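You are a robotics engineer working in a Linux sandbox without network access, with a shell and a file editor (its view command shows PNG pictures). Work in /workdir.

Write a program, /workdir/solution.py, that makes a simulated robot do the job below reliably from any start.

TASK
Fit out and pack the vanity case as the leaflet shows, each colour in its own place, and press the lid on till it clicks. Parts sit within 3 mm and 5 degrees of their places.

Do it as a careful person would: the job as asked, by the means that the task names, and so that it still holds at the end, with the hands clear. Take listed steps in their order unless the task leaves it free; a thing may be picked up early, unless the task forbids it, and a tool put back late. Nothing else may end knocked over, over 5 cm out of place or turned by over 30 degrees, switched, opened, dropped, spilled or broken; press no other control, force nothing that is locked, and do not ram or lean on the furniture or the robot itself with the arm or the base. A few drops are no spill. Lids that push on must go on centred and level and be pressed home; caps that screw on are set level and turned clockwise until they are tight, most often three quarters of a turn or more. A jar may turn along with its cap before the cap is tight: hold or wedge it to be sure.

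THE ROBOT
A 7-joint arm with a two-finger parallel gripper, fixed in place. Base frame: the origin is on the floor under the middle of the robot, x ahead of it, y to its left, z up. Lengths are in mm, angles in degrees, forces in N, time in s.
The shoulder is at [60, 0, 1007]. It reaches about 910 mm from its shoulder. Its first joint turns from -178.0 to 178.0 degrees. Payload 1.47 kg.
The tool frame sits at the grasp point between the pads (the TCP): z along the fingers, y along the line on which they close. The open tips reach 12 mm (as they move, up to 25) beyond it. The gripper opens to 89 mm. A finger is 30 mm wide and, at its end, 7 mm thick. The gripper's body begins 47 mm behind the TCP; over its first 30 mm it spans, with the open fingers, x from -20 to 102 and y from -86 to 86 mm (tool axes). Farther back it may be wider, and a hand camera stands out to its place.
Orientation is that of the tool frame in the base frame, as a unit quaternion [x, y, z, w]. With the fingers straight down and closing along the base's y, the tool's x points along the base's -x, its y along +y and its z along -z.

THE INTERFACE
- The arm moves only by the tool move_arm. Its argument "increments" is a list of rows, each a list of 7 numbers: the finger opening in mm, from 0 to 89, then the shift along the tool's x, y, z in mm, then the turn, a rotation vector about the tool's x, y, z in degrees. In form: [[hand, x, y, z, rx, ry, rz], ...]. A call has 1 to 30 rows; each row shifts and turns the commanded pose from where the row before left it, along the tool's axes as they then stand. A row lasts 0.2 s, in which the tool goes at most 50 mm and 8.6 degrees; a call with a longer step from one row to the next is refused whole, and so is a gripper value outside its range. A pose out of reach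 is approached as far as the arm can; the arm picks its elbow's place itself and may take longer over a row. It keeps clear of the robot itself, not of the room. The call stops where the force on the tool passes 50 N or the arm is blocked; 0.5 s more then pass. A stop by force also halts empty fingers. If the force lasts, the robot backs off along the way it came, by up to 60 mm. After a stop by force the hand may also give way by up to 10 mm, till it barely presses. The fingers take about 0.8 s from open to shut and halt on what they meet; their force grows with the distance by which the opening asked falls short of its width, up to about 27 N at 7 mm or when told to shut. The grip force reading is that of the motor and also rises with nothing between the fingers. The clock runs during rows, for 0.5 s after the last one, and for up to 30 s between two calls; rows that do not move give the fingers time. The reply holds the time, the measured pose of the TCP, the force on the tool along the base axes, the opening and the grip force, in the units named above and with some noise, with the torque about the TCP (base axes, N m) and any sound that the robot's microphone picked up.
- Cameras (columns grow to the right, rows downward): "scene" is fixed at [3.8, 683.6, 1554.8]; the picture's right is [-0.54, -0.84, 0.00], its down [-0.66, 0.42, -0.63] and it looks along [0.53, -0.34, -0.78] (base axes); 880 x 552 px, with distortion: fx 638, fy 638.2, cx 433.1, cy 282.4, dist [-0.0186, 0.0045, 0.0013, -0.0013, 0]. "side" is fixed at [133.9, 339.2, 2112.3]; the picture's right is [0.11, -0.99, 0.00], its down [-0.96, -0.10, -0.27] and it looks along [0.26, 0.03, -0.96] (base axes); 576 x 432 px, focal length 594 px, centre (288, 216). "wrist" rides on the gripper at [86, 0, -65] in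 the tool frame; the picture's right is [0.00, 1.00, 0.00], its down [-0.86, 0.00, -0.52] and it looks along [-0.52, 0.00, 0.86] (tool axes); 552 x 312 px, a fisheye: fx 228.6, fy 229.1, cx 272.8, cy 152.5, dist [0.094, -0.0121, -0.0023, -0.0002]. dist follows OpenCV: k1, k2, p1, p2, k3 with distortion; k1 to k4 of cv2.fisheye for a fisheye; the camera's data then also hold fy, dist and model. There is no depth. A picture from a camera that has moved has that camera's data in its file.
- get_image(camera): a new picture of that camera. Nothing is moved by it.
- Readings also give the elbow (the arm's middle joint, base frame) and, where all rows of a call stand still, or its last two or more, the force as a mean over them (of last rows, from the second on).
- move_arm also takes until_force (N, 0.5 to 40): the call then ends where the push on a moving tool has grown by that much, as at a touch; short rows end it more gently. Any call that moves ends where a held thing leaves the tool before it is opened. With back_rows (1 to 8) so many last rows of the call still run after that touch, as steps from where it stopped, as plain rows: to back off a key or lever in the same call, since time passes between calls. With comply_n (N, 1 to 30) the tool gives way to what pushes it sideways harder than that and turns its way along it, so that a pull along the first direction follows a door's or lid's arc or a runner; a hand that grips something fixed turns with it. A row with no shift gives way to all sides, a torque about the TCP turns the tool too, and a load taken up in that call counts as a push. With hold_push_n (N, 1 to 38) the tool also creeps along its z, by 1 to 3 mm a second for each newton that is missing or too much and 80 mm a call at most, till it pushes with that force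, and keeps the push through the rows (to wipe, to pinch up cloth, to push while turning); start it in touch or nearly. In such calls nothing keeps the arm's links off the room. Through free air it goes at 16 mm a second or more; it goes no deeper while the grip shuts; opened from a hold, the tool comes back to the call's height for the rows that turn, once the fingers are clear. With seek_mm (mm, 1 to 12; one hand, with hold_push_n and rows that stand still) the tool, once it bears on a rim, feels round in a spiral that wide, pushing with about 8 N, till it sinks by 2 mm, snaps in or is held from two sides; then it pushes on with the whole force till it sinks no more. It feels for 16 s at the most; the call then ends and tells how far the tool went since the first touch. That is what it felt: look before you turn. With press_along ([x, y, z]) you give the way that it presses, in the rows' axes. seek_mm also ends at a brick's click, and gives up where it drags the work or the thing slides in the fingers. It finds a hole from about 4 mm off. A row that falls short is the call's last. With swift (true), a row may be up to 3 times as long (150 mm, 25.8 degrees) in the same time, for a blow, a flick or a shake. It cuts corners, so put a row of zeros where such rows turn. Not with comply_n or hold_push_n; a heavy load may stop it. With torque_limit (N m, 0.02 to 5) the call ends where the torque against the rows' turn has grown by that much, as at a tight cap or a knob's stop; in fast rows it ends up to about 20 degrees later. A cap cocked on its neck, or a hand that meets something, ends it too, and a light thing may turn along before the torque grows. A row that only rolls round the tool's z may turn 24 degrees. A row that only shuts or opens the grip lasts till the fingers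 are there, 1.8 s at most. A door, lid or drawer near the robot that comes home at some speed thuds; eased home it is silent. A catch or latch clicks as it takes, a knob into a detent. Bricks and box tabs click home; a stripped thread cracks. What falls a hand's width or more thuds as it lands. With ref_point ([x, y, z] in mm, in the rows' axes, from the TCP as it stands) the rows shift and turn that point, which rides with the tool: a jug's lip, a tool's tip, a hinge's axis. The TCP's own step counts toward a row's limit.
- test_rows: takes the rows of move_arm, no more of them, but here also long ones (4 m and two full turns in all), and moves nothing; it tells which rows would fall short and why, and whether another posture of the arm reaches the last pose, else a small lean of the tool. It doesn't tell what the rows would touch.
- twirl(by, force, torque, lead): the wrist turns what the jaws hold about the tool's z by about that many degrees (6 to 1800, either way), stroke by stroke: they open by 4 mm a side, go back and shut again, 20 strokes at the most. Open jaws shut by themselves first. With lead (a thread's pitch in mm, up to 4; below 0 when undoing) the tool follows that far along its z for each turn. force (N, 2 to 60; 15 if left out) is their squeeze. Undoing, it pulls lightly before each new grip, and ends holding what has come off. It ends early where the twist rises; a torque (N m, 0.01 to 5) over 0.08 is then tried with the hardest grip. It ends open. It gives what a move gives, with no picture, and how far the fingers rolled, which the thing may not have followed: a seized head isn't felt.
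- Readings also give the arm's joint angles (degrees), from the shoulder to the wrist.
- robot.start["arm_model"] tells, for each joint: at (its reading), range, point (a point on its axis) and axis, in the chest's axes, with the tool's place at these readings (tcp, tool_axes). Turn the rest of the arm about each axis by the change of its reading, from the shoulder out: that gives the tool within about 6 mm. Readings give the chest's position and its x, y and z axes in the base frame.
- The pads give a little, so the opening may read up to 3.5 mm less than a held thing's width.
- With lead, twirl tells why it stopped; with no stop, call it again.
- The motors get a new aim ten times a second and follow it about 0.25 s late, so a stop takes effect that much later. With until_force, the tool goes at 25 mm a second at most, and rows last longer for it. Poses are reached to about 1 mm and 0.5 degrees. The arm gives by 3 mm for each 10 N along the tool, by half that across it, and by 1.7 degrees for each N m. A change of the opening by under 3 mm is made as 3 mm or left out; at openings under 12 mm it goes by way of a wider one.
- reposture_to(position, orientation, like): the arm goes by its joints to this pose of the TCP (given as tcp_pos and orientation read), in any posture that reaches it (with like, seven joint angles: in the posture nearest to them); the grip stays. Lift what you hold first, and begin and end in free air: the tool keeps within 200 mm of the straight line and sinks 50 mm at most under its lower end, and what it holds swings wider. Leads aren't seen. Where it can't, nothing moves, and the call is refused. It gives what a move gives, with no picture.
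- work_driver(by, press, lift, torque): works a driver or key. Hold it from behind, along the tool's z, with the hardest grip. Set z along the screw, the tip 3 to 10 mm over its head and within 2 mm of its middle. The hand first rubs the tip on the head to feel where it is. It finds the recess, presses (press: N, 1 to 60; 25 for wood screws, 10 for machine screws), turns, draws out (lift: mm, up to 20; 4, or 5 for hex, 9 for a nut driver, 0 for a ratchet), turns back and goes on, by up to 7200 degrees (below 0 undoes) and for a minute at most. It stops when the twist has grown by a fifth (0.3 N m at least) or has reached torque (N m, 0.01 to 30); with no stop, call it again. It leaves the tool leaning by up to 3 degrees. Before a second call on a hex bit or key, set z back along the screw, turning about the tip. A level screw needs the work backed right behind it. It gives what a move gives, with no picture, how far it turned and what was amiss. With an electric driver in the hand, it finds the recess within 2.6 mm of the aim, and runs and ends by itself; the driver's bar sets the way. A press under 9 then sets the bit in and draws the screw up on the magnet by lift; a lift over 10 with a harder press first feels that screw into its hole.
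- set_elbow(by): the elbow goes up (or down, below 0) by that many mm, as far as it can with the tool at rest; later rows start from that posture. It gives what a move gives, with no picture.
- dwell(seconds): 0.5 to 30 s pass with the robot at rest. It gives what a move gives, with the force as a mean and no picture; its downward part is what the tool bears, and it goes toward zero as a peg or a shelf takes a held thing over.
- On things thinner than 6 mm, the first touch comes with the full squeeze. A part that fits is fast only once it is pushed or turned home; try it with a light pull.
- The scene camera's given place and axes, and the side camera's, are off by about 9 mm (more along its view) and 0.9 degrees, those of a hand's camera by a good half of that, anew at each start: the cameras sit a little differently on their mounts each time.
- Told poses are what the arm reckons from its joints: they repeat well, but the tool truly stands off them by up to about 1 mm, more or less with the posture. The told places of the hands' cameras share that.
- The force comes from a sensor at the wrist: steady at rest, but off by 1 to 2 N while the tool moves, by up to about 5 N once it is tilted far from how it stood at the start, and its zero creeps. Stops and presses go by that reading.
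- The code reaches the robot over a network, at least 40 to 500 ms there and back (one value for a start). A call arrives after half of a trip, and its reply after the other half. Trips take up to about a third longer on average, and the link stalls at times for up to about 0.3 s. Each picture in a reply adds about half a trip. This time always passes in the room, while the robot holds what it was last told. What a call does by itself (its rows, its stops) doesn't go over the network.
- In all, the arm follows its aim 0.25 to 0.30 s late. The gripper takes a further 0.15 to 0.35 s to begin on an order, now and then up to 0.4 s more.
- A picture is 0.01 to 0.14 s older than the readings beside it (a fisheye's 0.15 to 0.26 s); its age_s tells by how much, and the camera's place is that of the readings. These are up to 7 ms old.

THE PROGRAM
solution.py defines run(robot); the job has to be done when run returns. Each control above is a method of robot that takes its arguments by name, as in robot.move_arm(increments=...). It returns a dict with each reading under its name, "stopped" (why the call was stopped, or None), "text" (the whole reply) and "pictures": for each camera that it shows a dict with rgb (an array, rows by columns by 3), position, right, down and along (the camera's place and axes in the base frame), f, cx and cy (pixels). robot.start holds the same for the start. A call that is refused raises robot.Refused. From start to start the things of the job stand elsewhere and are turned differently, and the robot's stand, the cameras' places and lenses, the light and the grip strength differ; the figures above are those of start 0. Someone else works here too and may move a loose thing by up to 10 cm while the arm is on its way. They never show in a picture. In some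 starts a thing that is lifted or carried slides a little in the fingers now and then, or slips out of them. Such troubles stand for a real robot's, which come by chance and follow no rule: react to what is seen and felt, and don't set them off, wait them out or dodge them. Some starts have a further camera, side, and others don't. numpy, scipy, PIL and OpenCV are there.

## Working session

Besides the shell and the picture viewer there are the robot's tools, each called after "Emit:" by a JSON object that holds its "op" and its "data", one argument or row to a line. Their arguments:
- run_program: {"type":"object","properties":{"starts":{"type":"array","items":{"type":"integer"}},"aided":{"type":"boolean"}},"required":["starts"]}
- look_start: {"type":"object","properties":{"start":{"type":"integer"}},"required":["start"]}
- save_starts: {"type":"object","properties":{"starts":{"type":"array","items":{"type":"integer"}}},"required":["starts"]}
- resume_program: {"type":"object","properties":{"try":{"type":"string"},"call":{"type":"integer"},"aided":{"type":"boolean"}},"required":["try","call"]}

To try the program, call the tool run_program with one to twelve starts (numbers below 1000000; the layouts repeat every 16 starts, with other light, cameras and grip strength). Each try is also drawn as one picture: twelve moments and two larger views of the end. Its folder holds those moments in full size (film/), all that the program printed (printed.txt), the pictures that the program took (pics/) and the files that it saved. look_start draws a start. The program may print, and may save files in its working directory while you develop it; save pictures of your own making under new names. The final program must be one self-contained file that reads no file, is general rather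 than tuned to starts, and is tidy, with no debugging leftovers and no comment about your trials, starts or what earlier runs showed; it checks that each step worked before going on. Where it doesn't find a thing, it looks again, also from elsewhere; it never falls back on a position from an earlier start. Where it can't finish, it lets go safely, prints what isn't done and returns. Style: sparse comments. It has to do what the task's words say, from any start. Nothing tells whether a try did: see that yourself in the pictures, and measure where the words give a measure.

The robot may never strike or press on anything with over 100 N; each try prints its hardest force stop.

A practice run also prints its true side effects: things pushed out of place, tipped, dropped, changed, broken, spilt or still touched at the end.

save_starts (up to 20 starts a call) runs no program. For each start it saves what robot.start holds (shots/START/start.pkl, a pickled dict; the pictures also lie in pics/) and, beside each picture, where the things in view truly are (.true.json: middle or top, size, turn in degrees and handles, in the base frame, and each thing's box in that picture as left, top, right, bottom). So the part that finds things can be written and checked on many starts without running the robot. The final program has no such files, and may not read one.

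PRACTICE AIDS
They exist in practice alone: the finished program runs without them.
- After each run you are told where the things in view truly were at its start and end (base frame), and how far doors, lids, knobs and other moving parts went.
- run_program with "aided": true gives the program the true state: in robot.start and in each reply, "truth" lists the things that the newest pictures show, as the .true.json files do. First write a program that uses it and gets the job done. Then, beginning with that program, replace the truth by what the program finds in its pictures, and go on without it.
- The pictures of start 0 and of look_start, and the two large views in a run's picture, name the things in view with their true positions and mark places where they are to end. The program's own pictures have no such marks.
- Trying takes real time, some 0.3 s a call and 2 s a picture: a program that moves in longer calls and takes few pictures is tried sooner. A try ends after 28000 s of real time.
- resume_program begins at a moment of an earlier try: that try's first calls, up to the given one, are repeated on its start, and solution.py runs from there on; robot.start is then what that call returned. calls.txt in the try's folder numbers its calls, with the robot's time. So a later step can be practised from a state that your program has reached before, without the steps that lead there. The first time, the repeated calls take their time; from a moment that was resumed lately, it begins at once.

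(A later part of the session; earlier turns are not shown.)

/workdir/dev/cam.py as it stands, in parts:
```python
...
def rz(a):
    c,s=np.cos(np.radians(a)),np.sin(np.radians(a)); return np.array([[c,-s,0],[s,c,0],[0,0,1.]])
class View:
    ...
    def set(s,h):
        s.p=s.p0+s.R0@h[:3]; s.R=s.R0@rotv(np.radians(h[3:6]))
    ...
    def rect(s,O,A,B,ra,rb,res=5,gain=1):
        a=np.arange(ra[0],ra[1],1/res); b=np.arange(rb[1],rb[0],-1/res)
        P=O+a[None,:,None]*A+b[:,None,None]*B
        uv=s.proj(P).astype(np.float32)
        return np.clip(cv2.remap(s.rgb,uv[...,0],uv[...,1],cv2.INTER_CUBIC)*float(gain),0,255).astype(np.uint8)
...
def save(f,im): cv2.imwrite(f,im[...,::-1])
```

```bash
cd /workdir; ls; ls dev runs; cat dev/base.py; cat dev/cam.py
```

```text
crop.py
dev
leaf.py
mont.py
pics
runs
shots
solution.py
start0
t1.py
v
dev:
ba1.py
base.py
cam.py
r1.py
r2.py
r3.py
r4.py
x004.npy

runs:
002_start5
003_start0
004_start5
005_start5
006_start5
007_start5
008_start13
008_start4
008_start5
008_start7
import numpy as np, time, pickle
np.set_printoptions(suppress=True,linewidth=200)
from scipy.spatial.transform import Rotation as Rot
def down(yaw, pitch=0, roll=0):
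    a=np.radians(yaw)
    x=np.array([np.cos(a),np.sin(a),0]); z=np.array([0,0,-1.0])
    return np.column_stack([x,np.cross(z,x),z])@Rot.from_euler('YX',[pitch,roll],degrees=True).as_matrix()
class A:
    def __init__(s,robot):
        s.robot=robot; s.r=robot.start; s.g=89; s.log=[]
        ld=[t for t in s.r['truth'] if t['name']=='long divider'][0]
        s.yaw=ld['yaw']; a=np.radians(s.yaw); s.U=np.array([np.cos(a),np.sin(a),0]); s.V=np.array([-np.sin(a),np.cos(a),0])
        s.O=np.array(ld['centre'])+120*s.V; s.O[2]=758
        s.B=np.column_stack([s.U,s.V,[0,0,1]])
        s.sync()
    def sync(s):
        s.p=np.array(s.r['tcp_pos']); s.R=Rot.from_quat(s.r['orientation']).as_matrix()
    def loc(s,p): return s.B.T@(np.array(p)-s.O)
    def show(s,tag=''):
        r=s.r; Rm=Rot.from_quat(r['orientation']).as_matrix()
        print(tag,'t',r['clock'],'at',s.loc(r['tcp_pos']).round(1),'err',(s.B.T@(np.array(r['tcp_pos'])-s.p)).round(1),Rot.from_matrix(Rm@s.R.T).as_rotvec(degrees=True).round(2),'F',(s.B.T@r['contact_force']).round(1),'M',(s.B.T@r['moment']).round(2),'g',r['grip_width'],r['grip_force'],np.round(r['joint angles']).astype(int),{k:str(v)[:50] for k,v in r.items() if k not in ('stopped','text','clock','tcp_pos','orientation','contact_force','moment','grip_width','grip_force','joint angles','elbow','chest position','chest axes','pictures','truth','mean force',"joints allow a turn about the tool's z of")} or '')
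    def go(s,u,v,z,yaw,pitch=0,roll=0,g=None,step=40,still=0,**kw):
        p=s.O+s.B@[u,v,z]; R=down(s.yaw+yaw,pitch,roll)
        if g is not None: s.g=g
        rv=Rot.from_matrix(s.R.T@R).as_rotvec(degrees=True)
        n=int(max(np.linalg.norm(p-s.p)/step,np.linalg.norm(rv)/8))+1
        rows=[];Rc=s.R
        for i in range(n):
            rows.append([s.g,*(Rc.T@(p-s.p)/n),*(rv/n)]); Rc=Rc@Rot.from_rotvec(rv/n,degrees=True).as_matrix()
        rows+=[[s.g,0,0,0,0,0,0]]*still
        rows=[[float(x) for x in w] for w in rows]
        s.r=s.robot.move_arm(increments=rows,**kw); s.p=p; s.R=R
        s.show('go')
        if s.r['stopped']:
            s.wait(); s.sync(); s.hit=True
        else: s.hit=False
        return s.r
    def at(s,*k,**kw):
        s.go(*k,still=2,**kw)
        if 'out of reach' in s.r['text']: s.sync()
    def grip(s,g,n=1):
        s.g=g; s.r=s.robot.move_arm(increments=[[g,0,0,0,0,0,0]]*n); s.show('grip')
    def wait(s,t=0.5):
        s.r=s.robot.dwell(seconds=t); s.show('dwell')
    def pic(s,cam='wrist'):
        q=s.robot.get_image(camera=cam); s.q=q
        s.log.append(dict(pic=q['pictures'][cam],cam=cam,r={k:v for k,v in s.r.items() if k!='pictures'},truth=q.get('truth')))
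        pickle.dump(s.log,open('log.pkl','wb'))
        return q
    def truth(s,name,r=None):
        for t in (r or s.r)['truth']:
            if name in t['name']: print('   TRUE',t['name'],s.loc(t['centre']).round(1),t['yaw']-s.yaw,t['tilt'],t['foot_top_z'])
    def where(s,name,near=None):
        c=[(s.loc(t['centre']),t['yaw']-s.yaw) for t in s.r['truth'] if name in t['name']]
        if near is not None: c.sort(key=lambda e:np.linalg.norm(e[0][:2]-near))
        return c[0]
import numpy as np, cv2, pickle
np.set_printoptions(suppress=True,linewidth=200)
from scipy.spatial.transform import Rotation as Rot
from scipy.optimize import least_squares
from scipy.ndimage import map_coordinates
def rotv(v): return cv2.Rodrigues(np.asarray(v,float))[0]
def rz(a):
    c,s=np.cos(np.radians(a)),np.sin(np.radians(a)); return np.array([[c,-s,0],[s,c,0],[0,0,1.]])
class View:
    def __init__(s,pic):
        s.rgb=pic['rgb']; s.p0=np.array(pic['position'],float)
        R=np.column_stack([pic['right'],pic['down'],pic['along']]); u,_,vt=np.linalg.svd(R); s.R0=u@vt
        s.f=np.array([pic['f'],pic.get('fy',pic['f'])]); s.c=np.array([pic['cx'],pic['cy']]); s.k=np.array(pic.get('dist',np.zeros(5))); s.fish=pic.get('model')=='fisheye'
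        s.set(np.zeros(6))
        s.im=cv2.GaussianBlur(s.rgb.astype(np.float32),(0,0),0.6)
    def set(s,h):
        s.p=s.p0+s.R0@h[:3]; s.R=s.R0@rotv(np.radians(h[3:6]))
    def proj(s,P):
        q=(P-s.p)@s.R
        if s.fish:
            r=np.hypot(q[...,0],q[...,1])+1e-9; t=np.arctan2(r,q[...,2]); t2=t*t; k=s.k
            d=t*(1+t2*(k[0]+t2*(k[1]+t2*(k[2]+t2*k[3]))))/r
            return q[...,:2]*d[...,None]*s.f+s.c
        x=q[...,0]/q[...,2]; y=q[...,1]/q[...,2]; r2=x*x+y*y; k=s.k; d=1+r2*(k[0]+r2*(k[1]+r2*k[4]))
        return np.stack([x*d+2*k[2]*x*y+k[3]*(r2+2*x*x),y*d+k[2]*(r2+2*y*y)+2*k[3]*x*y],-1)*s.f+s.c
    def ray(s,uv):
        m=(np.asarray(uv,float)-s.c)/s.f; d=np.linalg.norm(m,axis=-1)+1e-9; t=d.copy(); k=s.k
        for _ in range(12):
            t2=t*t; t=d/(1+t2*(k[0]+t2*(k[1]+t2*(k[2]+t2*k[3]))))
        return np.concatenate([m*(np.sin(t)/d)[...,None],np.cos(t)[...,None]],-1)@s.R.T
    def rect(s,O,A,B,ra,rb,res=5,gain=1):
        a=np.arange(ra[0],ra[1],1/res); b=np.arange(rb[1],rb[0],-1/res)
        P=O+a[None,:,None]*A+b[:,None,None]*B
        uv=s.proj(P).astype(np.float32)
        return np.clip(cv2.remap(s.rgb,uv[...,0],uv[...,1],cv2.INTER_CUBIC)*float(gain),0,255).astype(np.uint8)
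def grid(im,ra,rb,res,step=10):
    im=im.copy()
    for a in range(int(np.ceil(ra[0]/step)*step),int(ra[1]),step):
        x=int(round((a-ra[0])*res)); cv2.line(im,(x,0),(x,8),(0,255,0)); cv2.putText(im,str(a),(x-10,20),0,0.35,(0,255,0))
        for b in range(int(np.ceil(rb[0]/step)*step),int(rb[1]),step):
            y=int(round((rb[1]-b)*res)); cv2.drawMarker(im,(x,y),(0,255,0),cv2.MARKER_CROSS,5)
    for b in range(int(np.ceil(rb[0]/step)*step),int(rb[1]),step):
        y=int(round((rb[1]-b)*res)); cv2.putText(im,str(b),(2,y+4),0,0.35,(0,255,0))
    return im
def save(f,im): cv2.imwrite(f,im[...,::-1])
```

```bash
cd /workdir; cat v/all.txt | head -250
```

```text
0 [410.9, 102.4, 1073.3] [0.001, 1.0, -0.001, 0.0] ['scene', 'wrist', 'side'] [   3.8  683.6 1554.8] LD [549.0, 336.0, 778.0] -45.0 [-0.2, 0.0, 1007.1]
   long divider               [0 0] 778.0 0.0   
   short divider              [-78 -40] 778.0 0.0   
   short divider              [ 78 -40] 778.0 0.0   
   red mini polish bottle     [-231  -59] 785.0 10.0   
   purple mini polish bottle  [-351    0] 785.0 91.0   
   teal mini polish bottle    [-287   28] 785.0 60.0   
   green travel pot           [-22 -97] 782.0 -107.0   
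   blue travel pot            [-340 -104] 782.0 103.0   
   yellow travel pot          [-105 -103] 782.0 132.0   
   lift-out tray              [-252  145] 775.0 0.0   
   black square lipstick      [215 -75] 768.0 -2.0   
   orange square lipstick     [187   9] 768.0 48.0   
   silver square lipstick     [ 184 -137] 750.0 -16.0 TILT 90 [740.0, 760.0] 
   bronzer compact            [334 -62] 766.0 84.0   
   vanity case lid            [251 145] 793.0 0.0   
1 [363.6, 347.5, 1041.6] [0.0, 1.0, 0.0, 0.0] ['scene', 'wrist', 'side'] [-238.3  477.  1376.1] LD [513.0, 301.0, 778.0] -45.0 [-0.1, -0.0, 1006.9]
   long divider               [0 0] 778.0 0.0   
   short divider              [-78 -40] 778.0 0.0   
   short divider              [ 78 -40] 778.0 0.0   
   red mini polish bottle     [-268  -15] 785.0 83.0   
   purple mini polish bottle  [-162   11] 785.0 178.0   
   teal mini polish bottle    [-354    4] 785.0 -139.0   
   green travel pot           [-194  -64] 782.0 0.0   
   blue travel pot            [-339  -84] 782.0 30.0   
   yellow travel pot          [-265  -64] 782.0 0.0   
   lift-out tray              [-252  146] 775.0 0.0   
   black square lipstick      [-29 -91] 768.0 -166.0   
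   orange square lipstick     [169  35] 768.0 2.0   
   silver square lipstick     [217 -91] 768.0 80.0   
   bronzer compact            [382  -4] 759.0 97.0 TILT 27 [737.0, 781.0] 
   vanity case lid            [252 145] 793.0 0.0   
   vanity case work board     [ 0 61] 755.0 0.0  [740.0, 770.0] 
2 [213.1, 453.1, 1092.1] [0.0, 1.0, 0.0, 0.0] ['scene', 'wrist', 'side'] [ 676.7 -899.6 1596.2] LD [584.0, 160.0, 778.0] -45.0 [-0.0, -0.1, 1007.2]
   long divider               [0 0] 778.0 0.0   
   short divider              [-78 -40] 778.0 0.0   
   short divider              [ 78 -40] 778.0 0.0   
   red mini polish bottle     [-171  -93] 785.0 173.0   
   purple mini polish bottle  [-269 -127] 767.0 -4.0  [740.0, 794.0] 
   teal mini polish bottle    [-117  -92] 785.0 -168.0   
   green travel pot           [-54 -81] 782.0 159.0   
   blue travel pot            [-332   19] 782.0 -150.0   
   yellow travel pot          [-204   27] 782.0 110.0   
   lift-out tray              [-251  145] 775.0 0.0   
   black square lipstick      [249 -96] 768.0 -55.0   
   orange square lipstick     [202  10] 768.0 58.0   
   silver square lipstick     [ 122 -141] 750.0 175.0 TILT 90 [740.0, 760.0] 
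   bronzer compact            [354 -58] 766.0 132.0   
   vanity case lid            [252 145] 793.0 0.0   
   ?? {'name': 'purple pyjama shorts', 'centre': [321.0, 725.0, 773.0], 'corners': [[286.0, 838.0, 741.0], [203.0, 712.0, 774.0], [400.0, 593.0, 742.0], [466.0, 695.0, 743.0]], 'top_z': 855.0, 'own_corners': [[282.0, 700.0, 741.0], [379.0, 615.0, 741.0], [453.0, 689.0, 746.0], [366.0, 812.0, 742.0]], 'lies_open': 0.18, 'neck': [389.0, 686.0, 741.0], 'box': [0, 136, 91, 226]}
3 [250.6, 324.4, 1016.1] [-0.001, 1.0, 0.0, 0.001] ['scene', 'wrist', 'side'] [ 702.3 -467.6 1460.8] LD [513.0, 230.0, 778.0] -45.0 [-0.1, -0.0, 1006.9]
   long divider               [0 0] 778.0 0.0   
   short divider              [-78 -40] 778.0 0.0   
   short divider              [ 78 -40] 778.0 0.0   
   red mini polish bottle     [-117  -71] 785.0 -172.0   
   purple mini polish bottle  [-212  -47] 785.0 79.0   
   teal mini polish bottle    [-334   11] 785.0 0.0   
   green travel pot           [-275   37] 782.0 107.0   
   blue travel pot            [-410  -66] 760.0 -87.0 TILT 88 [732.0, 788.0] 
   yellow travel pot          [-221 -103] 782.0 -22.0   
   lift-out tray              [-252  146] 775.0 0.0   
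   black square lipstick      [337 -95] 768.0 -147.0   
   orange square lipstick     [ 141 -101] 768.0 -82.0   
   silver square lipstick     [ -47 -100] 768.0 -28.0   
   bronzer compact            [376  -8] 761.0 -11.0 TILT 33 [737.0, 785.0] 
   vanity case lid            [252 146] 793.0 0.0   
   vanity case work board     [ 0 61] 755.0 0.0  [740.0, 770.0] 
4 [195.8, 318.5, 1112.2] [-0.001, 1.0, -0.001, 0.001] ['scene', 'wrist', 'side'] [-181.9  741.  1360.5] LD [513.0, 301.0, 778.0] -45.0 [-0.0, 0.1, 1007.0]
   long divider               [0 0] 778.0 0.0   
   short divider              [-78 -40] 778.0 0.0   
   short divider              [ 78 -40] 778.0 0.0   
   red mini polish bottle     [-275   37] 785.0 -28.0   
   purple mini polish bottle  [-165   36] 785.0 -56.0   
   teal mini polish bottle    [-354   24] 785.0 -44.0   
   green travel pot           [-197 -107] 782.0 -150.0   
   blue travel pot            [-411  -77] 759.0 -92.0 TILT 88 [732.0, 787.0] 
   yellow travel pot          [-265  -64] 782.0 0.0   
   lift-out tray              [-252  146] 775.0 0.0   
   black square lipstick      [-30 -71] 768.0 -2.0   
   orange square lipstick     [ 114 -105] 768.0 -127.0   
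   silver square lipstick     [245  37] 768.0 -175.0   
   bronzer compact            [ 320 -125] 760.0 -139.0 TILT 28 [733.0, 786.0] 
   vanity case lid            [252 145] 793.0 0.0   
5 [370.1, 129.4, 1093.1] [0.001, 1.0, -0.001, 0.0] ['scene', 'wrist', 'side'] [-234.7  531.  1378.8] LD [443.0, 160.0, 778.0] -45.0 [0.0, -0.0, 1006.9]
   long divider               [0 0] 778.0 0.0   
   short divider              [-78 -40] 778.0 0.0   
   short divider              [ 78 -40] 778.0 0.0   
   red mini polish bottle     [-123  -89] 785.0 84.0   
   purple mini polish bottle  [ -16 -105] 785.0 76.0   
   teal mini polish bottle    [-228   23] 785.0 83.0   
   green travel pot           [-195  -65] 782.0 0.0   
   blue travel pot            [-153   -4] 782.0 172.0   
   yellow travel pot          [-265  -66] 782.0 0.0   
   lift-out tray              [-252  144] 775.0 0.0   
   black square lipstick      [ 170 -116] 766.0 106.0 TILT 27 [740.0, 793.0] 
   orange square lipstick     [215  24] 768.0 2.0   
   silver square lipstick     [235 -78] 768.0 119.0   
   bronzer compact            [ 322 -108] 766.0 -23.0   
   vanity case lid            [310 141] 793.0 8.0   
   vanity case                [  0 120] 793.0 0.0   
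6 [37.9, 414.0, 1053.9] [0.0, 1.0, 0.0, 0.0] ['scene', 'wrist', 'side'] [ 591.  -489.2 1576.8] LD [372.0, 230.0, 778.0] -45.0 [-0.0, -0.1, 1006.8]
   long divider               [0 0] 778.0 0.0   
   short divider              [-78 -40] 778.0 0.0   
   short divider              [ 78 -40] 778.0 0.0   
   red mini polish bottle     [-374 -124] 767.0 -47.0  [740.0, 794.0] 
   purple mini polish bottle  [-293  -91] 785.0 -122.0   
   teal mini polish bottle    [-262   -1] 785.0 -151.0   
   green travel pot           [-132  -84] 782.0 -1.0   
   blue travel pot            [-411  -53] 759.0 -91.0 TILT 88 [732.0, 787.0] 
   yellow travel pot          [-13 -95] 782.0 27.0   
   lift-out tray              [-252  145] 775.0 0.0   
   black square lipstick      [ 76 -99] 768.0 -100.0   
   orange square lipstick     [250  -1] 768.0 110.0   
   silver square lipstick     [ 377 -138] 750.0 -179.0 TILT 90 [740.0, 760.0] 
   bronzer compact            [328 -10] 766.0 -115.0   
   vanity case lid            [344 193] 789.0 -88.0 TILT 6 [740.0, 837.0] 
7 [412.5, 39.0, 1019.3] [0.001, 1.0, 0.0, 0.0] ['scene', 'wrist', 'side'] [-220.9  428.4 1384.6] LD [549.0, 195.0, 778.0] -45.0 [-0.0, -0.0, 1007.0]
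   long divider               [0 0] 778.0 0.0   
   short divider              [-78 -40] 778.0 0.0   
   short divider              [ 78 -40] 778.0 0.0   
   red mini polish bottle     [ -41 -126] 767.0 166.0  [740.0, 794.0] 
   purple mini polish bottle  [-260  -16] 785.0 179.0   
   teal mini polish bottle    [-363   29] 785.0 -40.0   
   green travel pot           [-138    1] 782.0 179.0   
   blue travel pot            [-404  -93] 760.0 -88.0 TILT 88 [731.0, 789.0] 
   yellow travel pot          [-194  -65] 782.0 -24.0   
   lift-out tray              [-252  145] 775.0 0.0   
   black square lipstick      [ 247 -141] 750.0 -180.0 TILT 90 [740.0, 760.0] 
   orange square lipstick     [ 375 -108] 764.0 5.0 TILT 23 [740.0, 788.0] 
   silver square lipstick     [233  19] 768.0 154.0   
   bronzer compact            [363 -35] 766.0 32.0   
   vanity case lid            [252 144] 793.0 0.0   
   vanity case work board     [ 0 59] 755.0 0.0  [740.0, 770.0] 
8 [94.6, 457.7, 1118.7] [0.0, 1.0, 0.0, 0.0] ['scene', 'wrist', 'side'] [  47.4  535.4 1705.7] LD [549.0, 266.0, 778.0] -45.0 [-0.0, 0.1, 1007.1]
   long divider               [0 0] 778.0 0.0   
   short divider              [-78 -40] 778.0 0.0   
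   short divider              [ 78 -40] 778.0 0.0   
   red mini polish bottle     [-283   41] 785.0 -150.0   
   purple mini polish bottle  [-170  223] 785.0 -31.0   
   teal mini polish bottle    [-142  -81] 785.0 -105.0   
   green travel pot           [-195  -65] 782.0 0.0   
   blue travel pot            [-407 -103] 759.0 -92.0 TILT 88 [730.0, 789.0] 
   yellow travel pot          [-352    0] 782.0 151.0   
   lift-out tray              [-319  146] 775.0 -179.0   
   black square lipstick      [317  38] 768.0 172.0   
   orange square lipstick     [330 -49] 768.0 -8.0   
   silver square lipstick     [177  83] 768.0 52.0   
   bronzer compact            [ 226 -105] 766.0 141.0   
   vanity case lid            [311 184] 790.0 87.0 TILT 7 [740.0, 840.0] 
9 [490.1, 47.0, 1014.7] [0.001, 1.0, 0.0, 0.0] ['scene', 'wrist', 'side'] [-177.2  308.1 1503.3] LD [549.0, 195.0, 778.0] -45.0 [-0.1, -0.1, 1007.0]
   long divider               [0 0] 778.0 0.0   
   short divider              [-78 -40] 778.0 0.0   
   short divider              [ 78 -40] 778.0 0.0   
   red mini polish bottle     [-112  -80] 785.0 109.0   
   purple mini polish bottle  [ -6 -95] 785.0 -90.0   
   teal mini polish bottle    [-249 -107] 785.0 -131.0   
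   green travel pot           [-409   -4] 759.0 -89.0 TILT 88 [736.0, 783.0] 
   blue travel pot            [-412  -98] 759.0 91.0 TILT 88 [730.0, 789.0] 
   yellow travel pot          [-208    6] 782.0 55.0   
   lift-out tray              [-252  145] 775.0 0.0   
   black square lipstick      [ 192 -100] 768.0 94.0   
   orange square lipstick     [ 321 -143] 750.0 3.0 TILT 90 [740.0, 760.0] 
   silver square lipstick     [228  14] 768.0 179.0   
   bronzer compact            [  81 -103] 766.0 35.0   
   vanity case lid            [252 144] 793.0 0.0   
   vanity case work board     [ 0 59] 755.0 0.0  [740.0, 770.0] 
10 [399.2, 180.3, 1059.8] [0.0, 1.0, 0.002, 0.0] ['scene', 'wrist', 'side'] [ 979.7 -424.5 1404.7] LD [549.0, 266.0, 778.0] -45.0 [0.0, 0.1, 1006.9]
   long divider               [0 0] 778.0 0.0   
   short divider              [-78 -40] 778.0 0.0   
   short divider              [ 78 -40] 778.0 0.0   
   red mini polish bottle     [-191  160] 785.0 76.0   
   purple mini polish bottle  [-139  -96] 785.0 -131.0   
   teal mini polish bottle    [-335   10] 785.0 0.0   
   green travel pot           [-204  -48] 782.0 44.0   
   blue travel pot            [-193   93] 782.0 144.0   
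   yellow travel pot          [-285 -108] 782.0 -19.0   
   lift-out tray              [-328  163] 775.0 -93.0   
   black square lipstick      [166  21] 768.0 172.0   
   orange square lipstick     [ 342 -105] 768.0 -21.0   
   silver square lipstick     [ 142 -144] 750.0 178.0 TILT 90 [740.0, 760.0] 
   bronzer compact            [248 -77] 766.0 -87.0   
   vanity case lid            [252 144] 793.0 0.0   
   vanity case work board     [ 0 59] 755.0 0.0  [740.0, 770.0] 
11 [81.9, 507.6, 1073.0] [0.0, 1.0, 0.0, 0.0] ['scene', 'wrist', 'side'] [ 546.8 -790.7 1619.3] LD [513.0, 301.0, 778.0] -45.0 [0.0, -0.0, 1007.0]
   long divider               [0 0] 778.0 0.0   
   short divider              [-78 -40] 778.0 0.0   
   short divider              [ 78 -40] 778.0 0.0   
   red mini polish bottle     [ -30 -109] 785.0 14.0   
   purple mini polish bottle  [-233   30] 785.0 165.0   
   teal mini polish bottle    [-331  -72] 785.0 -147.0   
   green travel pot           [-328   -6] 782.0 31.0   
   blue travel pot            [-88 -83] 782.0 -146.0   
   yellow travel pot          [-223  -56] 782.0 -51.0   
   lift-out tray              [-252  146] 775.0 0.0   
   black square lipstick      [ 358 -107] 768.0 -4.0   
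   orange square lipstick     [ 28 -93] 768.0 96.0   
   silver square lipstick     [ 138 -131] 750.0 179.0 TILT 90 [740.0, 760.0] 
   bronzer compact            [218 -16] 766.0 41.0   
   vanity case lid            [327 152] 793.0 173.0   
12 [371.6, 276.3, 1106.5] [-0.002, 1.0, 0.0, 0.001] ['scene', 'wrist', 'side'] [ 782.  -624.5 1884.8] LD [584.0, 230.0, 778.0] -45.0 [-0.1, -0.1, 1007.0]
   long divider               [0 0] 778.0 0.0   
   short divider              [-78 -40] 778.0 0.0   
   short divider              [ 78 -40] 778.0 0.0   
   red mini polish bottle     [ -69 -103] 785.0 161.0   
   purple mini polish bottle  [-195   35] 785.0 -40.0   
   teal mini polish bottle    [-320    2] 785.0 51.0   
   green travel pot           [-254   -8] 782.0 100.0   
   blue travel pot            [-335  -65] 782.0 0.0   
   yellow travel pot          [-219 -102] 782.0 -45.0   
   lift-out tray              [-279  151] 775.0 -5.0   
   black square lipstick      [ 151 -103] 768.0 -150.0   
   orange square lipstick     [363  17] 768.0 26.0   
   silver square lipstick     [239 -66] 768.0 132.0   
   bronzer compact            [  50 -125] 760.0 164.0 TILT 27 [736.0, 783.0] 
   vanity case lid            [252 146] 793.0 0.0   
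   vanity case work board     [ 0 61] 755.0 0.0  [740.0, 770.0] 
13 [107.7, 482.3, 1109.4] [0.0, 1.0, -0.001, 0.0] ['scene', 'wrist', 'side'] [ 658.2 -348.3 1682.2] LD [407.0, 195.0, 778.0] -45.0 [-0.0, 0.1, 1007.0]
   long divider               [0 0] 778.0 0.0   
   short divider              [-78 -40] 778.0 0.0   
   short divider              [ 78 -40] 778.0 0.0   
   red mini polish bottle     [-206  -86] 785.0 -178.0   
   purple mini polish bottle  [-195   31] 785.0 34.0   
   teal mini polish bottle    [-269  -37] 785.0 -9.0   
   green travel pot           [ -96 -102] 782.0 -83.0   
   blue travel pot            [-412  -78] 759.0 -80.0 TILT 88 [736.0, 783.0] 
   yellow travel pot          [-253   25] 782.0 89.0   
   lift-out tray              [-252  146] 775.0 0.0   
   black square lipstick      [ 140 -116] 766.0 107.0 TILT 27 [740.0, 792.0] 
   orange square lipstick     [ -8 -91] 768.0 -94.0   
   silver square lipstick     [184  62] 768.0 80.0   
   bronzer compact            [337 -43] 766.0 133.0   
   vanity case lid            [372 103] 792.0 178.0 TILT 9 [740.0, 845.0] 
   ?? {'name': 'purple pyjama shorts', 'centre': [144.0, 760.0, 773.0], 'corners': [[109.0, 874.0, 741.0], [26.0, 747.0, 774.0], [223.0, 629.0, 742.0], [289.0, 730.0, 743.0]], 'top_z': 855.0, 'own_corners': [[105.0, 736.0, 741.0], [203.0, 650.0, 741.0], [276.0, 725.0, 746.0], [189.0, 848.0, 742.0]], 'lies_open': 0.18, 'neck': [212.0, 721.0, 741.0], 'box': [473, 204, 576, 299]}
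14 [379.4, 98.1, 1070.8] [0.0, 1.0, 0.0, 0.0] ['scene', 'wrist', 'side'] [ 325.1 -520.  1423.2] LD [407.0, 266.0, 778.0] -45.0 [0.0, 0.0, 1006.9]
   long divider               [0 0] 778.0 0.0   
   short divider              [-78 -40] 778.0 0.0   
   short divider              [ 78 -40] 778.0 0.0   
   red mini polish bottle     [-211  123] 785.0 48.0   
   purple mini polish bottle  [-176  193] 785.0 153.0   
   teal mini polish bottle    [-334   11] 785.0 0.0   
   green travel pot           [-146   50] 782.0 168.0   
   blue travel pot            [-254  -98] 782.0 -111.0   
   yellow travel pot          [-122  -98] 782.0 -170.0   
   lift-out tray              [-346  155] 775.0 85.0   
   black square lipstick      [ 173 -106] 768.0 -60.0   
   orange square lipstick     [171  68] 768.0 133.0   
   silver square lipstick     [175 195] 768.0 -48.0   
   bronzer compact            [347   6] 766.0 -88.0   
   vanity case lid            [349 174] 789.0 92.0 TILT 7 [740.0, 837.0] 
   vanity case work board     [ 1 60] 755.0 0.0  [740.0, 770.0] 
```

View /workdir/start0/pics/000_scene.png

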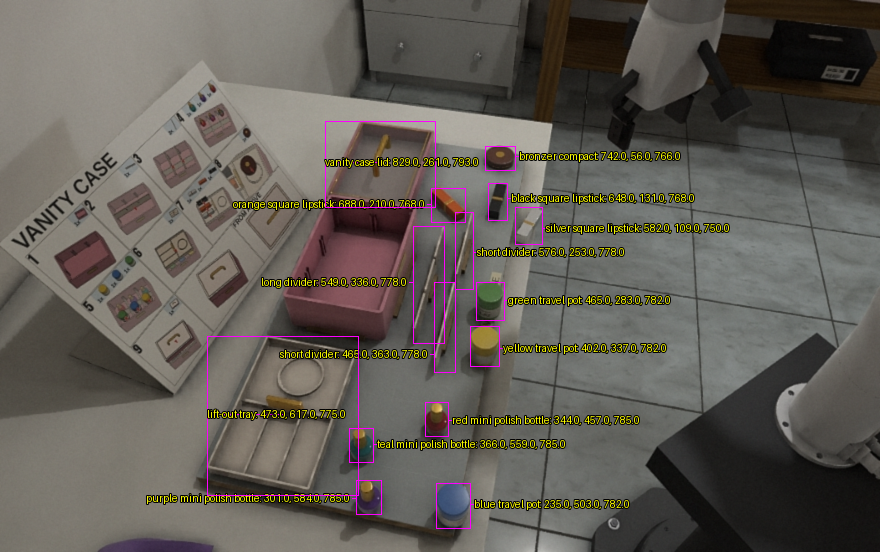

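```bash
cd /workdir; cat dev/ba1.py; cat dev/r4.py; ls runs/007_start5 runs/007_start5/pics | head -120; ls shots/0 shots/0/pics
```

```text
import sys; sys.path.insert(0,'dev')
from cam import *
log=pickle.load(open('runs/004_start5/log.pkl','rb'))
views=[View(l['pic']) for l in log if l['cam']=='wrist']
def rectpts(a,b,z,step=6):
    P=[];T=[];N=[]
    for sx in (-1,1):
        for y in np.arange(-b+6,b-5,step): P.append([sx*a,y,z]);T.append([0,1,0]);N.append([sx,0,0])
        for x in np.arange(-a+6,a-5,step): P.append([x,sx*b,z]);T.append([1,0,0]);N.append([0,sx,0])
    return np.array(P,float),np.array(T,float),np.array(N,float)
Po,To,No=rectpts(110,75,70); Pi,Ti,Ni=rectpts(106,71,70)
def model(x):
    R=rz(x[9]); O=x[6:9]
    P=np.vstack([Po+No*x[10],Pi+Ni*x[11]])
    return P@R.T+O, np.vstack([To,Ti])@R.T, np.vstack([No,-Ni])@R.T
def setv(v,x):
    v.set(x[:6])
    if not hasattr(v,'f0'): v.f0=v.f.copy(); v.c0=v.c.copy()
    v.f=v.f0*(1+x[12]/100); v.c=v.c0+x[13:15]
def measure(v,x,rng):
    P,T,N=model(x); uv=v.proj(P); t=v.proj(P+T)-uv; t/=np.linalg.norm(t,axis=1)[:,None]
    n=np.stack([-t[:,1],t[:,0]],1); n*=np.sign(((v.proj(P+N)-uv)*n).sum(1))[:,None]
    s=np.arange(-rng-1,rng+1.01,0.25)
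    g=v.im[...,0]-0.5*v.im[...,1]
    pr=0
    for o in (-1.5,0,1.5):
        q=uv[:,None]+s[None,:,None]*n[:,None]+o*t[:,None]; pr=pr+map_coordinates(g,[q[...,1],q[...,0]],order=1)/3
    d=pr[:,:-4]-pr[:,4:]; ss=s[2:-2]
    k=np.clip(d.argmax(1),2,d.shape[1]-3); i=np.arange(len(k)); a,b,c=d[i,k-2],d[i,k],d[i,k+2]
    off=ss[k]+np.clip(0.5*(a-c)/(a-2*b+c-1e-6),-1,1)*0.5
    dark=cv2.dilate((v.im.max(2)<45).astype(np.uint8),np.ones((7,7)))
    ok=(uv[:,0]>5)&(uv[:,0]<546)&(uv[:,1]>5)&(uv[:,1]<306)&(b>4)&(map_coordinates(dark,[uv[:,1],uv[:,0]],order=0)==0)
    return np.where(ok)[0],(uv+off[:,None]*n)[ok],n[ok]
x=np.array([0,0,0,0,0,0,528,245,758,-45,0,0,0,0,0.])
use=views[:13]
free=np.array([0,1,2,3,4,5,6,7,9])
for it,rng in enumerate([10,10,6,4,3,2,2,2,2,2]):
    if it==6: free=np.array([0,1,2,3,4,5,6,7,9,10,11])
    if it==8: free=np.array([0,1,2,3,4,5,6,7,8,9,10,11,12,13,14])
    for v in use: setv(v,x)
    M=[measure(v,x,rng) for v in use]
    def res(y,sep=False):
        z=x.copy(); z[free]=y; P,_,_=model(z); r=[]
        for v,(i,q,n) in zip(use,M):
            setv(v,z); r.append(((v.proj(P[i])-q)*n).sum(1))
        return r if sep else np.concatenate(r)
    s=least_squares(res,x[free],loss='cauchy',f_scale=max(0.3,rng/4)); x[free]=s.x
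    print(rng,x.round(2),np.median(abs(s.fun)).round(3),len(s.fun))
    if it==7: np.save('dev/x004.npy',x); print([np.median(abs(r)).round(2) for r in res(s.x,True)])
import sys; sys.path.insert(0,'dev')
from cam import *
log=pickle.load(open('runs/006_start5/log.pkl','rb'))
views=[View(l['pic']) for l in log if l['cam']=='wrist']
x=np.array([6.0,3.0,1.2,-.5,-.3,.05,528.6,244.05,757.6,-45.09])
for v in views: v.set(x[:6])
B=rz(x[9]); O=x[6:9]
A=np.array([425,-21,0.]);A/=np.linalg.norm(A); D=np.array([7,141,268.]); D-=A*(A@D); D/=np.linalg.norm(D)
o=O+B@[-35,188,-20]
def R(i,ra,rb,res=6): return views[i].rect(o,B@A,B@D,ra,rb,res,1.5)
if __name__=='__main__':
    save('v/a.png',np.vstack([np.hstack([R(1,(-20,130),(75,195)),R(2,(80,230),(75,195))]),np.hstack([R(3,(80,230),(160,280)),R(4,(-225,-75),(75,195))])]))
runs/007_start5:
calls.txt
film
film.png
log.pkl
pics
printed.txt
solution.py

runs/007_start5/pics:
000_scene.json
000_scene.png
000_side.json
000_side.png
000_wrist.json
000_wrist.png
006_wrist.json
006_wrist.png
009_wrist.json
009_wrist.png
011_wrist.json
011_wrist.png
014_wrist.json
014_wrist.png
016_wrist.json
016_wrist.png
020_wrist.json
020_wrist.png
028_wrist.json
028_wrist.png
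030_wrist.json
030_wrist.png
034_wrist.json
034_wrist.png
038_wrist.json
038_wrist.png
040_wrist.json
040_wrist.png
048_wrist.json
048_wrist.png
051_wrist.json
051_wrist.png
054_wrist.json
054_wrist.png
058_wrist.json
058_wrist.png
061_wrist.json
061_wrist.png
069_wrist.json
069_wrist.png
071_wrist.json
071_wrist.png
075_wrist.json
075_wrist.png
079_wrist.json
079_wrist.png
081_wrist.json
081_wrist.png
088_wrist.json
088_wrist.png
091_wrist.json
091_wrist.png
094_wrist.json
094_wrist.png
098_wrist.json
098_wrist.png
100_wrist.json
100_wrist.png
108_wrist.json
108_wrist.png
110_wrist.json
110_wrist.png
114_wrist.json
114_wrist.png
117_wrist.json
117_wrist.png
119_wrist.json
119_wrist.png
126_wrist.json
126_wrist.png
129_wrist.json
129_wrist.png
132_wrist.json
132_wrist.png
136_wrist.json
136_wrist.png
138_wrist.json
138_wrist.png
145_wrist.json
145_wrist.png
148_wrist.json
148_wrist.png
151_wrist.json
151_wrist.png
154_wrist.json
154_wrist.png
157_wrist.json
157_wrist.png
163_wrist.json
163_wrist.png
166_wrist.json
166_wrist.png
169_wrist.json
169_wrist.png
172_wrist.json
172_wrist.png
175_wrist.json
175_wrist.png
181_wrist.json
181_wrist.png
184_wrist.json
184_wrist.png
187_wrist.json
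187_wrist.png
190_wrist.json
190_wrist.png
193_wrist.json
193_wrist.png
199_wrist.json
199_wrist.png
shots/0:
pics
start.pkl

shots/0/pics:
000_scene.json
000_scene.png
000_scene.true.json
000_side.json
000_side.png
000_side.true.json
000_wrist.json
000_wrist.png
000_wrist.true.json
```

```bash
cd /workdir; cat > dev/r5.py <<'E'
import sys; sys.path.insert(0,'dev')
from cam import *
log=pickle.load(open('runs/007_start5/log.pkl','rb'))
views=[View(l['pic']) for l in log if l['cam']=='wrist']
x=np.array([6.0,3.0,1.2,-.5,-.3,.05,528.6,244.05,757.6,-45.09])
for v in views: v.set(x[:6])
B=rz(x[9]); O=x[6:9]
A=np.array([425,-21,0.]);A/=np.linalg.norm(A); D=np.array([7,141,268.]); D-=A*(A@D); D/=np.linalg.norm(D)
o=O+B@[-35,188,-20]
def R(i,ra,rb,res=6): return views[i].rect(o,B@A,B@D,ra,rb,res,1.5)
save('v/a.png',np.vstack([np.hstack([R(0,(-20,130),(75,195)),R(1,(80,230),(75,195))]),np.hstack([R(3,(-225,-75),(75,195)),R(4,(-125,25),(75,195))])]))
E
python3 dev/r5.py; cat runs/007_start5/solution.py | tail -80
```

```text
        s.p=np.array(s.r['tcp_pos']); s.R=Rot.from_quat(s.r['orientation']).as_matrix()
    def loc(s,p): return s.B.T@(np.array(p)-s.O)
    def show(s,tag=''):
        r=s.r; Rm=Rot.from_quat(r['orientation']).as_matrix()
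        print(tag,'t',r['clock'],'at',s.loc(r['tcp_pos']).round(1),'err',(s.B.T@(np.array(r['tcp_pos'])-s.p)).round(1),Rot.from_matrix(Rm@s.R.T).as_rotvec(degrees=True).round(2),'F',(s.B.T@r['contact_force']).round(1),'M',(s.B.T@r['moment']).round(2),'g',r['grip_width'],r['grip_force'],np.round(r['joint angles']).astype(int),{k:str(v)[:50] for k,v in r.items() if k not in ('stopped','text','clock','tcp_pos','orientation','contact_force','moment','grip_width','grip_force','joint angles','elbow','chest position','chest axes','pictures','truth','mean force',"joints allow a turn about the tool's z of")} or '')
    def go(s,u,v,z,yaw,pitch=0,roll=0,g=None,step=40,still=0,**kw):
        p=s.O+s.B@[u,v,z]; R=down(s.yaw+yaw,pitch,roll)
        if g is not None: s.g=g
        rv=Rot.from_matrix(s.R.T@R).as_rotvec(degrees=True)
        n=int(max(np.linalg.norm(p-s.p)/step,np.linalg.norm(rv)/8))+1
        rows=[];Rc=s.R
        for i in range(n):
            rows.append([s.g,*(Rc.T@(p-s.p)/n),*(rv/n)]); Rc=Rc@Rot.from_rotvec(rv/n,degrees=True).as_matrix()
        rows+=[[s.g,0,0,0,0,0,0]]*still
        rows=[[float(x) for x in w] for w in rows]
        s.r=s.robot.move_arm(increments=rows,**kw); s.p=p; s.R=R
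        s.show('go')
        if s.r['stopped']:
            s.wait(); s.sync(); s.hit=True
        else: s.hit=False
        return s.r
    def at(s,*k,**kw):
        s.go(*k,still=2,**kw)
        if 'out of reach' in s.r['text']: s.sync()
    def grip(s,g,n=1):
        s.g=g; s.r=s.robot.move_arm(increments=[[g,0,0,0,0,0,0]]*n); s.show('grip')
    def wait(s,t=0.5):
        s.r=s.robot.dwell(seconds=t); s.show('dwell')
    def pic(s,cam='wrist'):
        q=s.robot.get_image(camera=cam); s.q=q
        s.log.append(dict(pic=q['pictures'][cam],cam=cam,r={k:v for k,v in s.r.items() if k!='pictures'},truth=q.get('truth')))
        pickle.dump(s.log,open('log.pkl','wb'))
        return q
    def truth(s,name,r=None):
        for t in (r or s.r)['truth']:
            if name in t['name']: print('   TRUE',t['name'],s.loc(t['centre']).round(1),t['yaw']-s.yaw,t['tilt'],t['foot_top_z'])
    def where(s,name,near=None):
        c=[(s.loc(t['centre']),t['yaw']-s.yaw) for t in s.r['truth'] if name in t['name']]
        if near is not None: c.sort(key=lambda e:np.linalg.norm(e[0][:2]-near))
        return c[0]
def run(robot):
    a=A(robot)
    a.O=np.array([528.4,244.6,757.8])
    a.at(0,-100,250,180); a.at(0,0,200,0,g=0)
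    a.at(0,150,150,0,0,45)
    for u,v,z in [(15,195,115),(115,190,115),(115,235,200),(-210,205,115),(-105,200,115)]:
        a.at(u,v,z,0,0,45); a.pic()
    a.at(0,80,200,0)
    def move(name,near,yaw0,z0,g0,goal,z1,g1,H=135,f=4,rel=False):
        print('=====',name)
        for k in range(3):
            p,y=a.where(name,near); y0=yaw0+(y if rel else 0)
            a.at(p[0],p[1],H,y0,g=g0); a.pic(); p,y=a.where(name,near)
            a.at(p[0],p[1],H-20,y0); a.at(p[0],p[1],z0,y0,until_force=6)
            a.grip(0); a.at(p[0],p[1],z0+15,y0,step=8)
            if not a.hit: a.at(p[0],p[1],H,y0,step=25); a.pic()
            if a.r['grip_width']>1 and not a.hit: break
            a.at(p[0],p[1],H,y0,g=g0)
        a.at(goal[0],goal[1],H,goal[2]); a.pic(); a.truth(name)
        a.at(goal[0],goal[1],z1-4,goal[2],until_force=f,step=10); a.truth(name); a.pic()
        z=a.loc(a.r['tcp_pos'])[2]
        if name=='lid':
            a.at(goal[0],goal[1],z-12,goal[2],until_force=30,step=2); a.truth(name); print(a.r['text'])
        a.grip(g1,2); a.truth(name)
        a.at(goal[0],goal[1],H+20,goal[2],step=20); a.truth(name); a.pic()
    move('long',None,0,47,14,(0,0,0),52,12)
    move('short',(-78,-160),0,52,14,(-35,0,90),57,12)
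    move('short',(78,-160),0,52,14,(35,0,90),57,12)
    move('red',None,90,63,30,(-70,35,90),68,26)
    move('purple mini',None,90,63,30,(0,35,90),68,26)
    move('teal',None,90,63,30,(70,35,90),68,26)
    move('green',None,180,58,54,(-70,-35,90),63,48)
    move('blue',None,180,58,54,(0,-35,90),63,48)
    move('yellow',None,180,58,54,(70,-35,180),63,48)
    move('tray',None,90,43,26,(0,0,90),100,20,H=140)
    move('orange',None,0,30,40,(-52,0,0),90,28,H=140,rel=True)
    move('silver',None,0,30,40,(-52,-44,0),90,28,H=140,rel=True)
    move('compact',None,90,30,72,(55,0,90),90,64,H=140)
    move('lid',None,0,80,30,(0,0,0),145,30,H=190,rel=True)
    a.at(0,-100,220,90); a.pic(); a.pic('scene')
```

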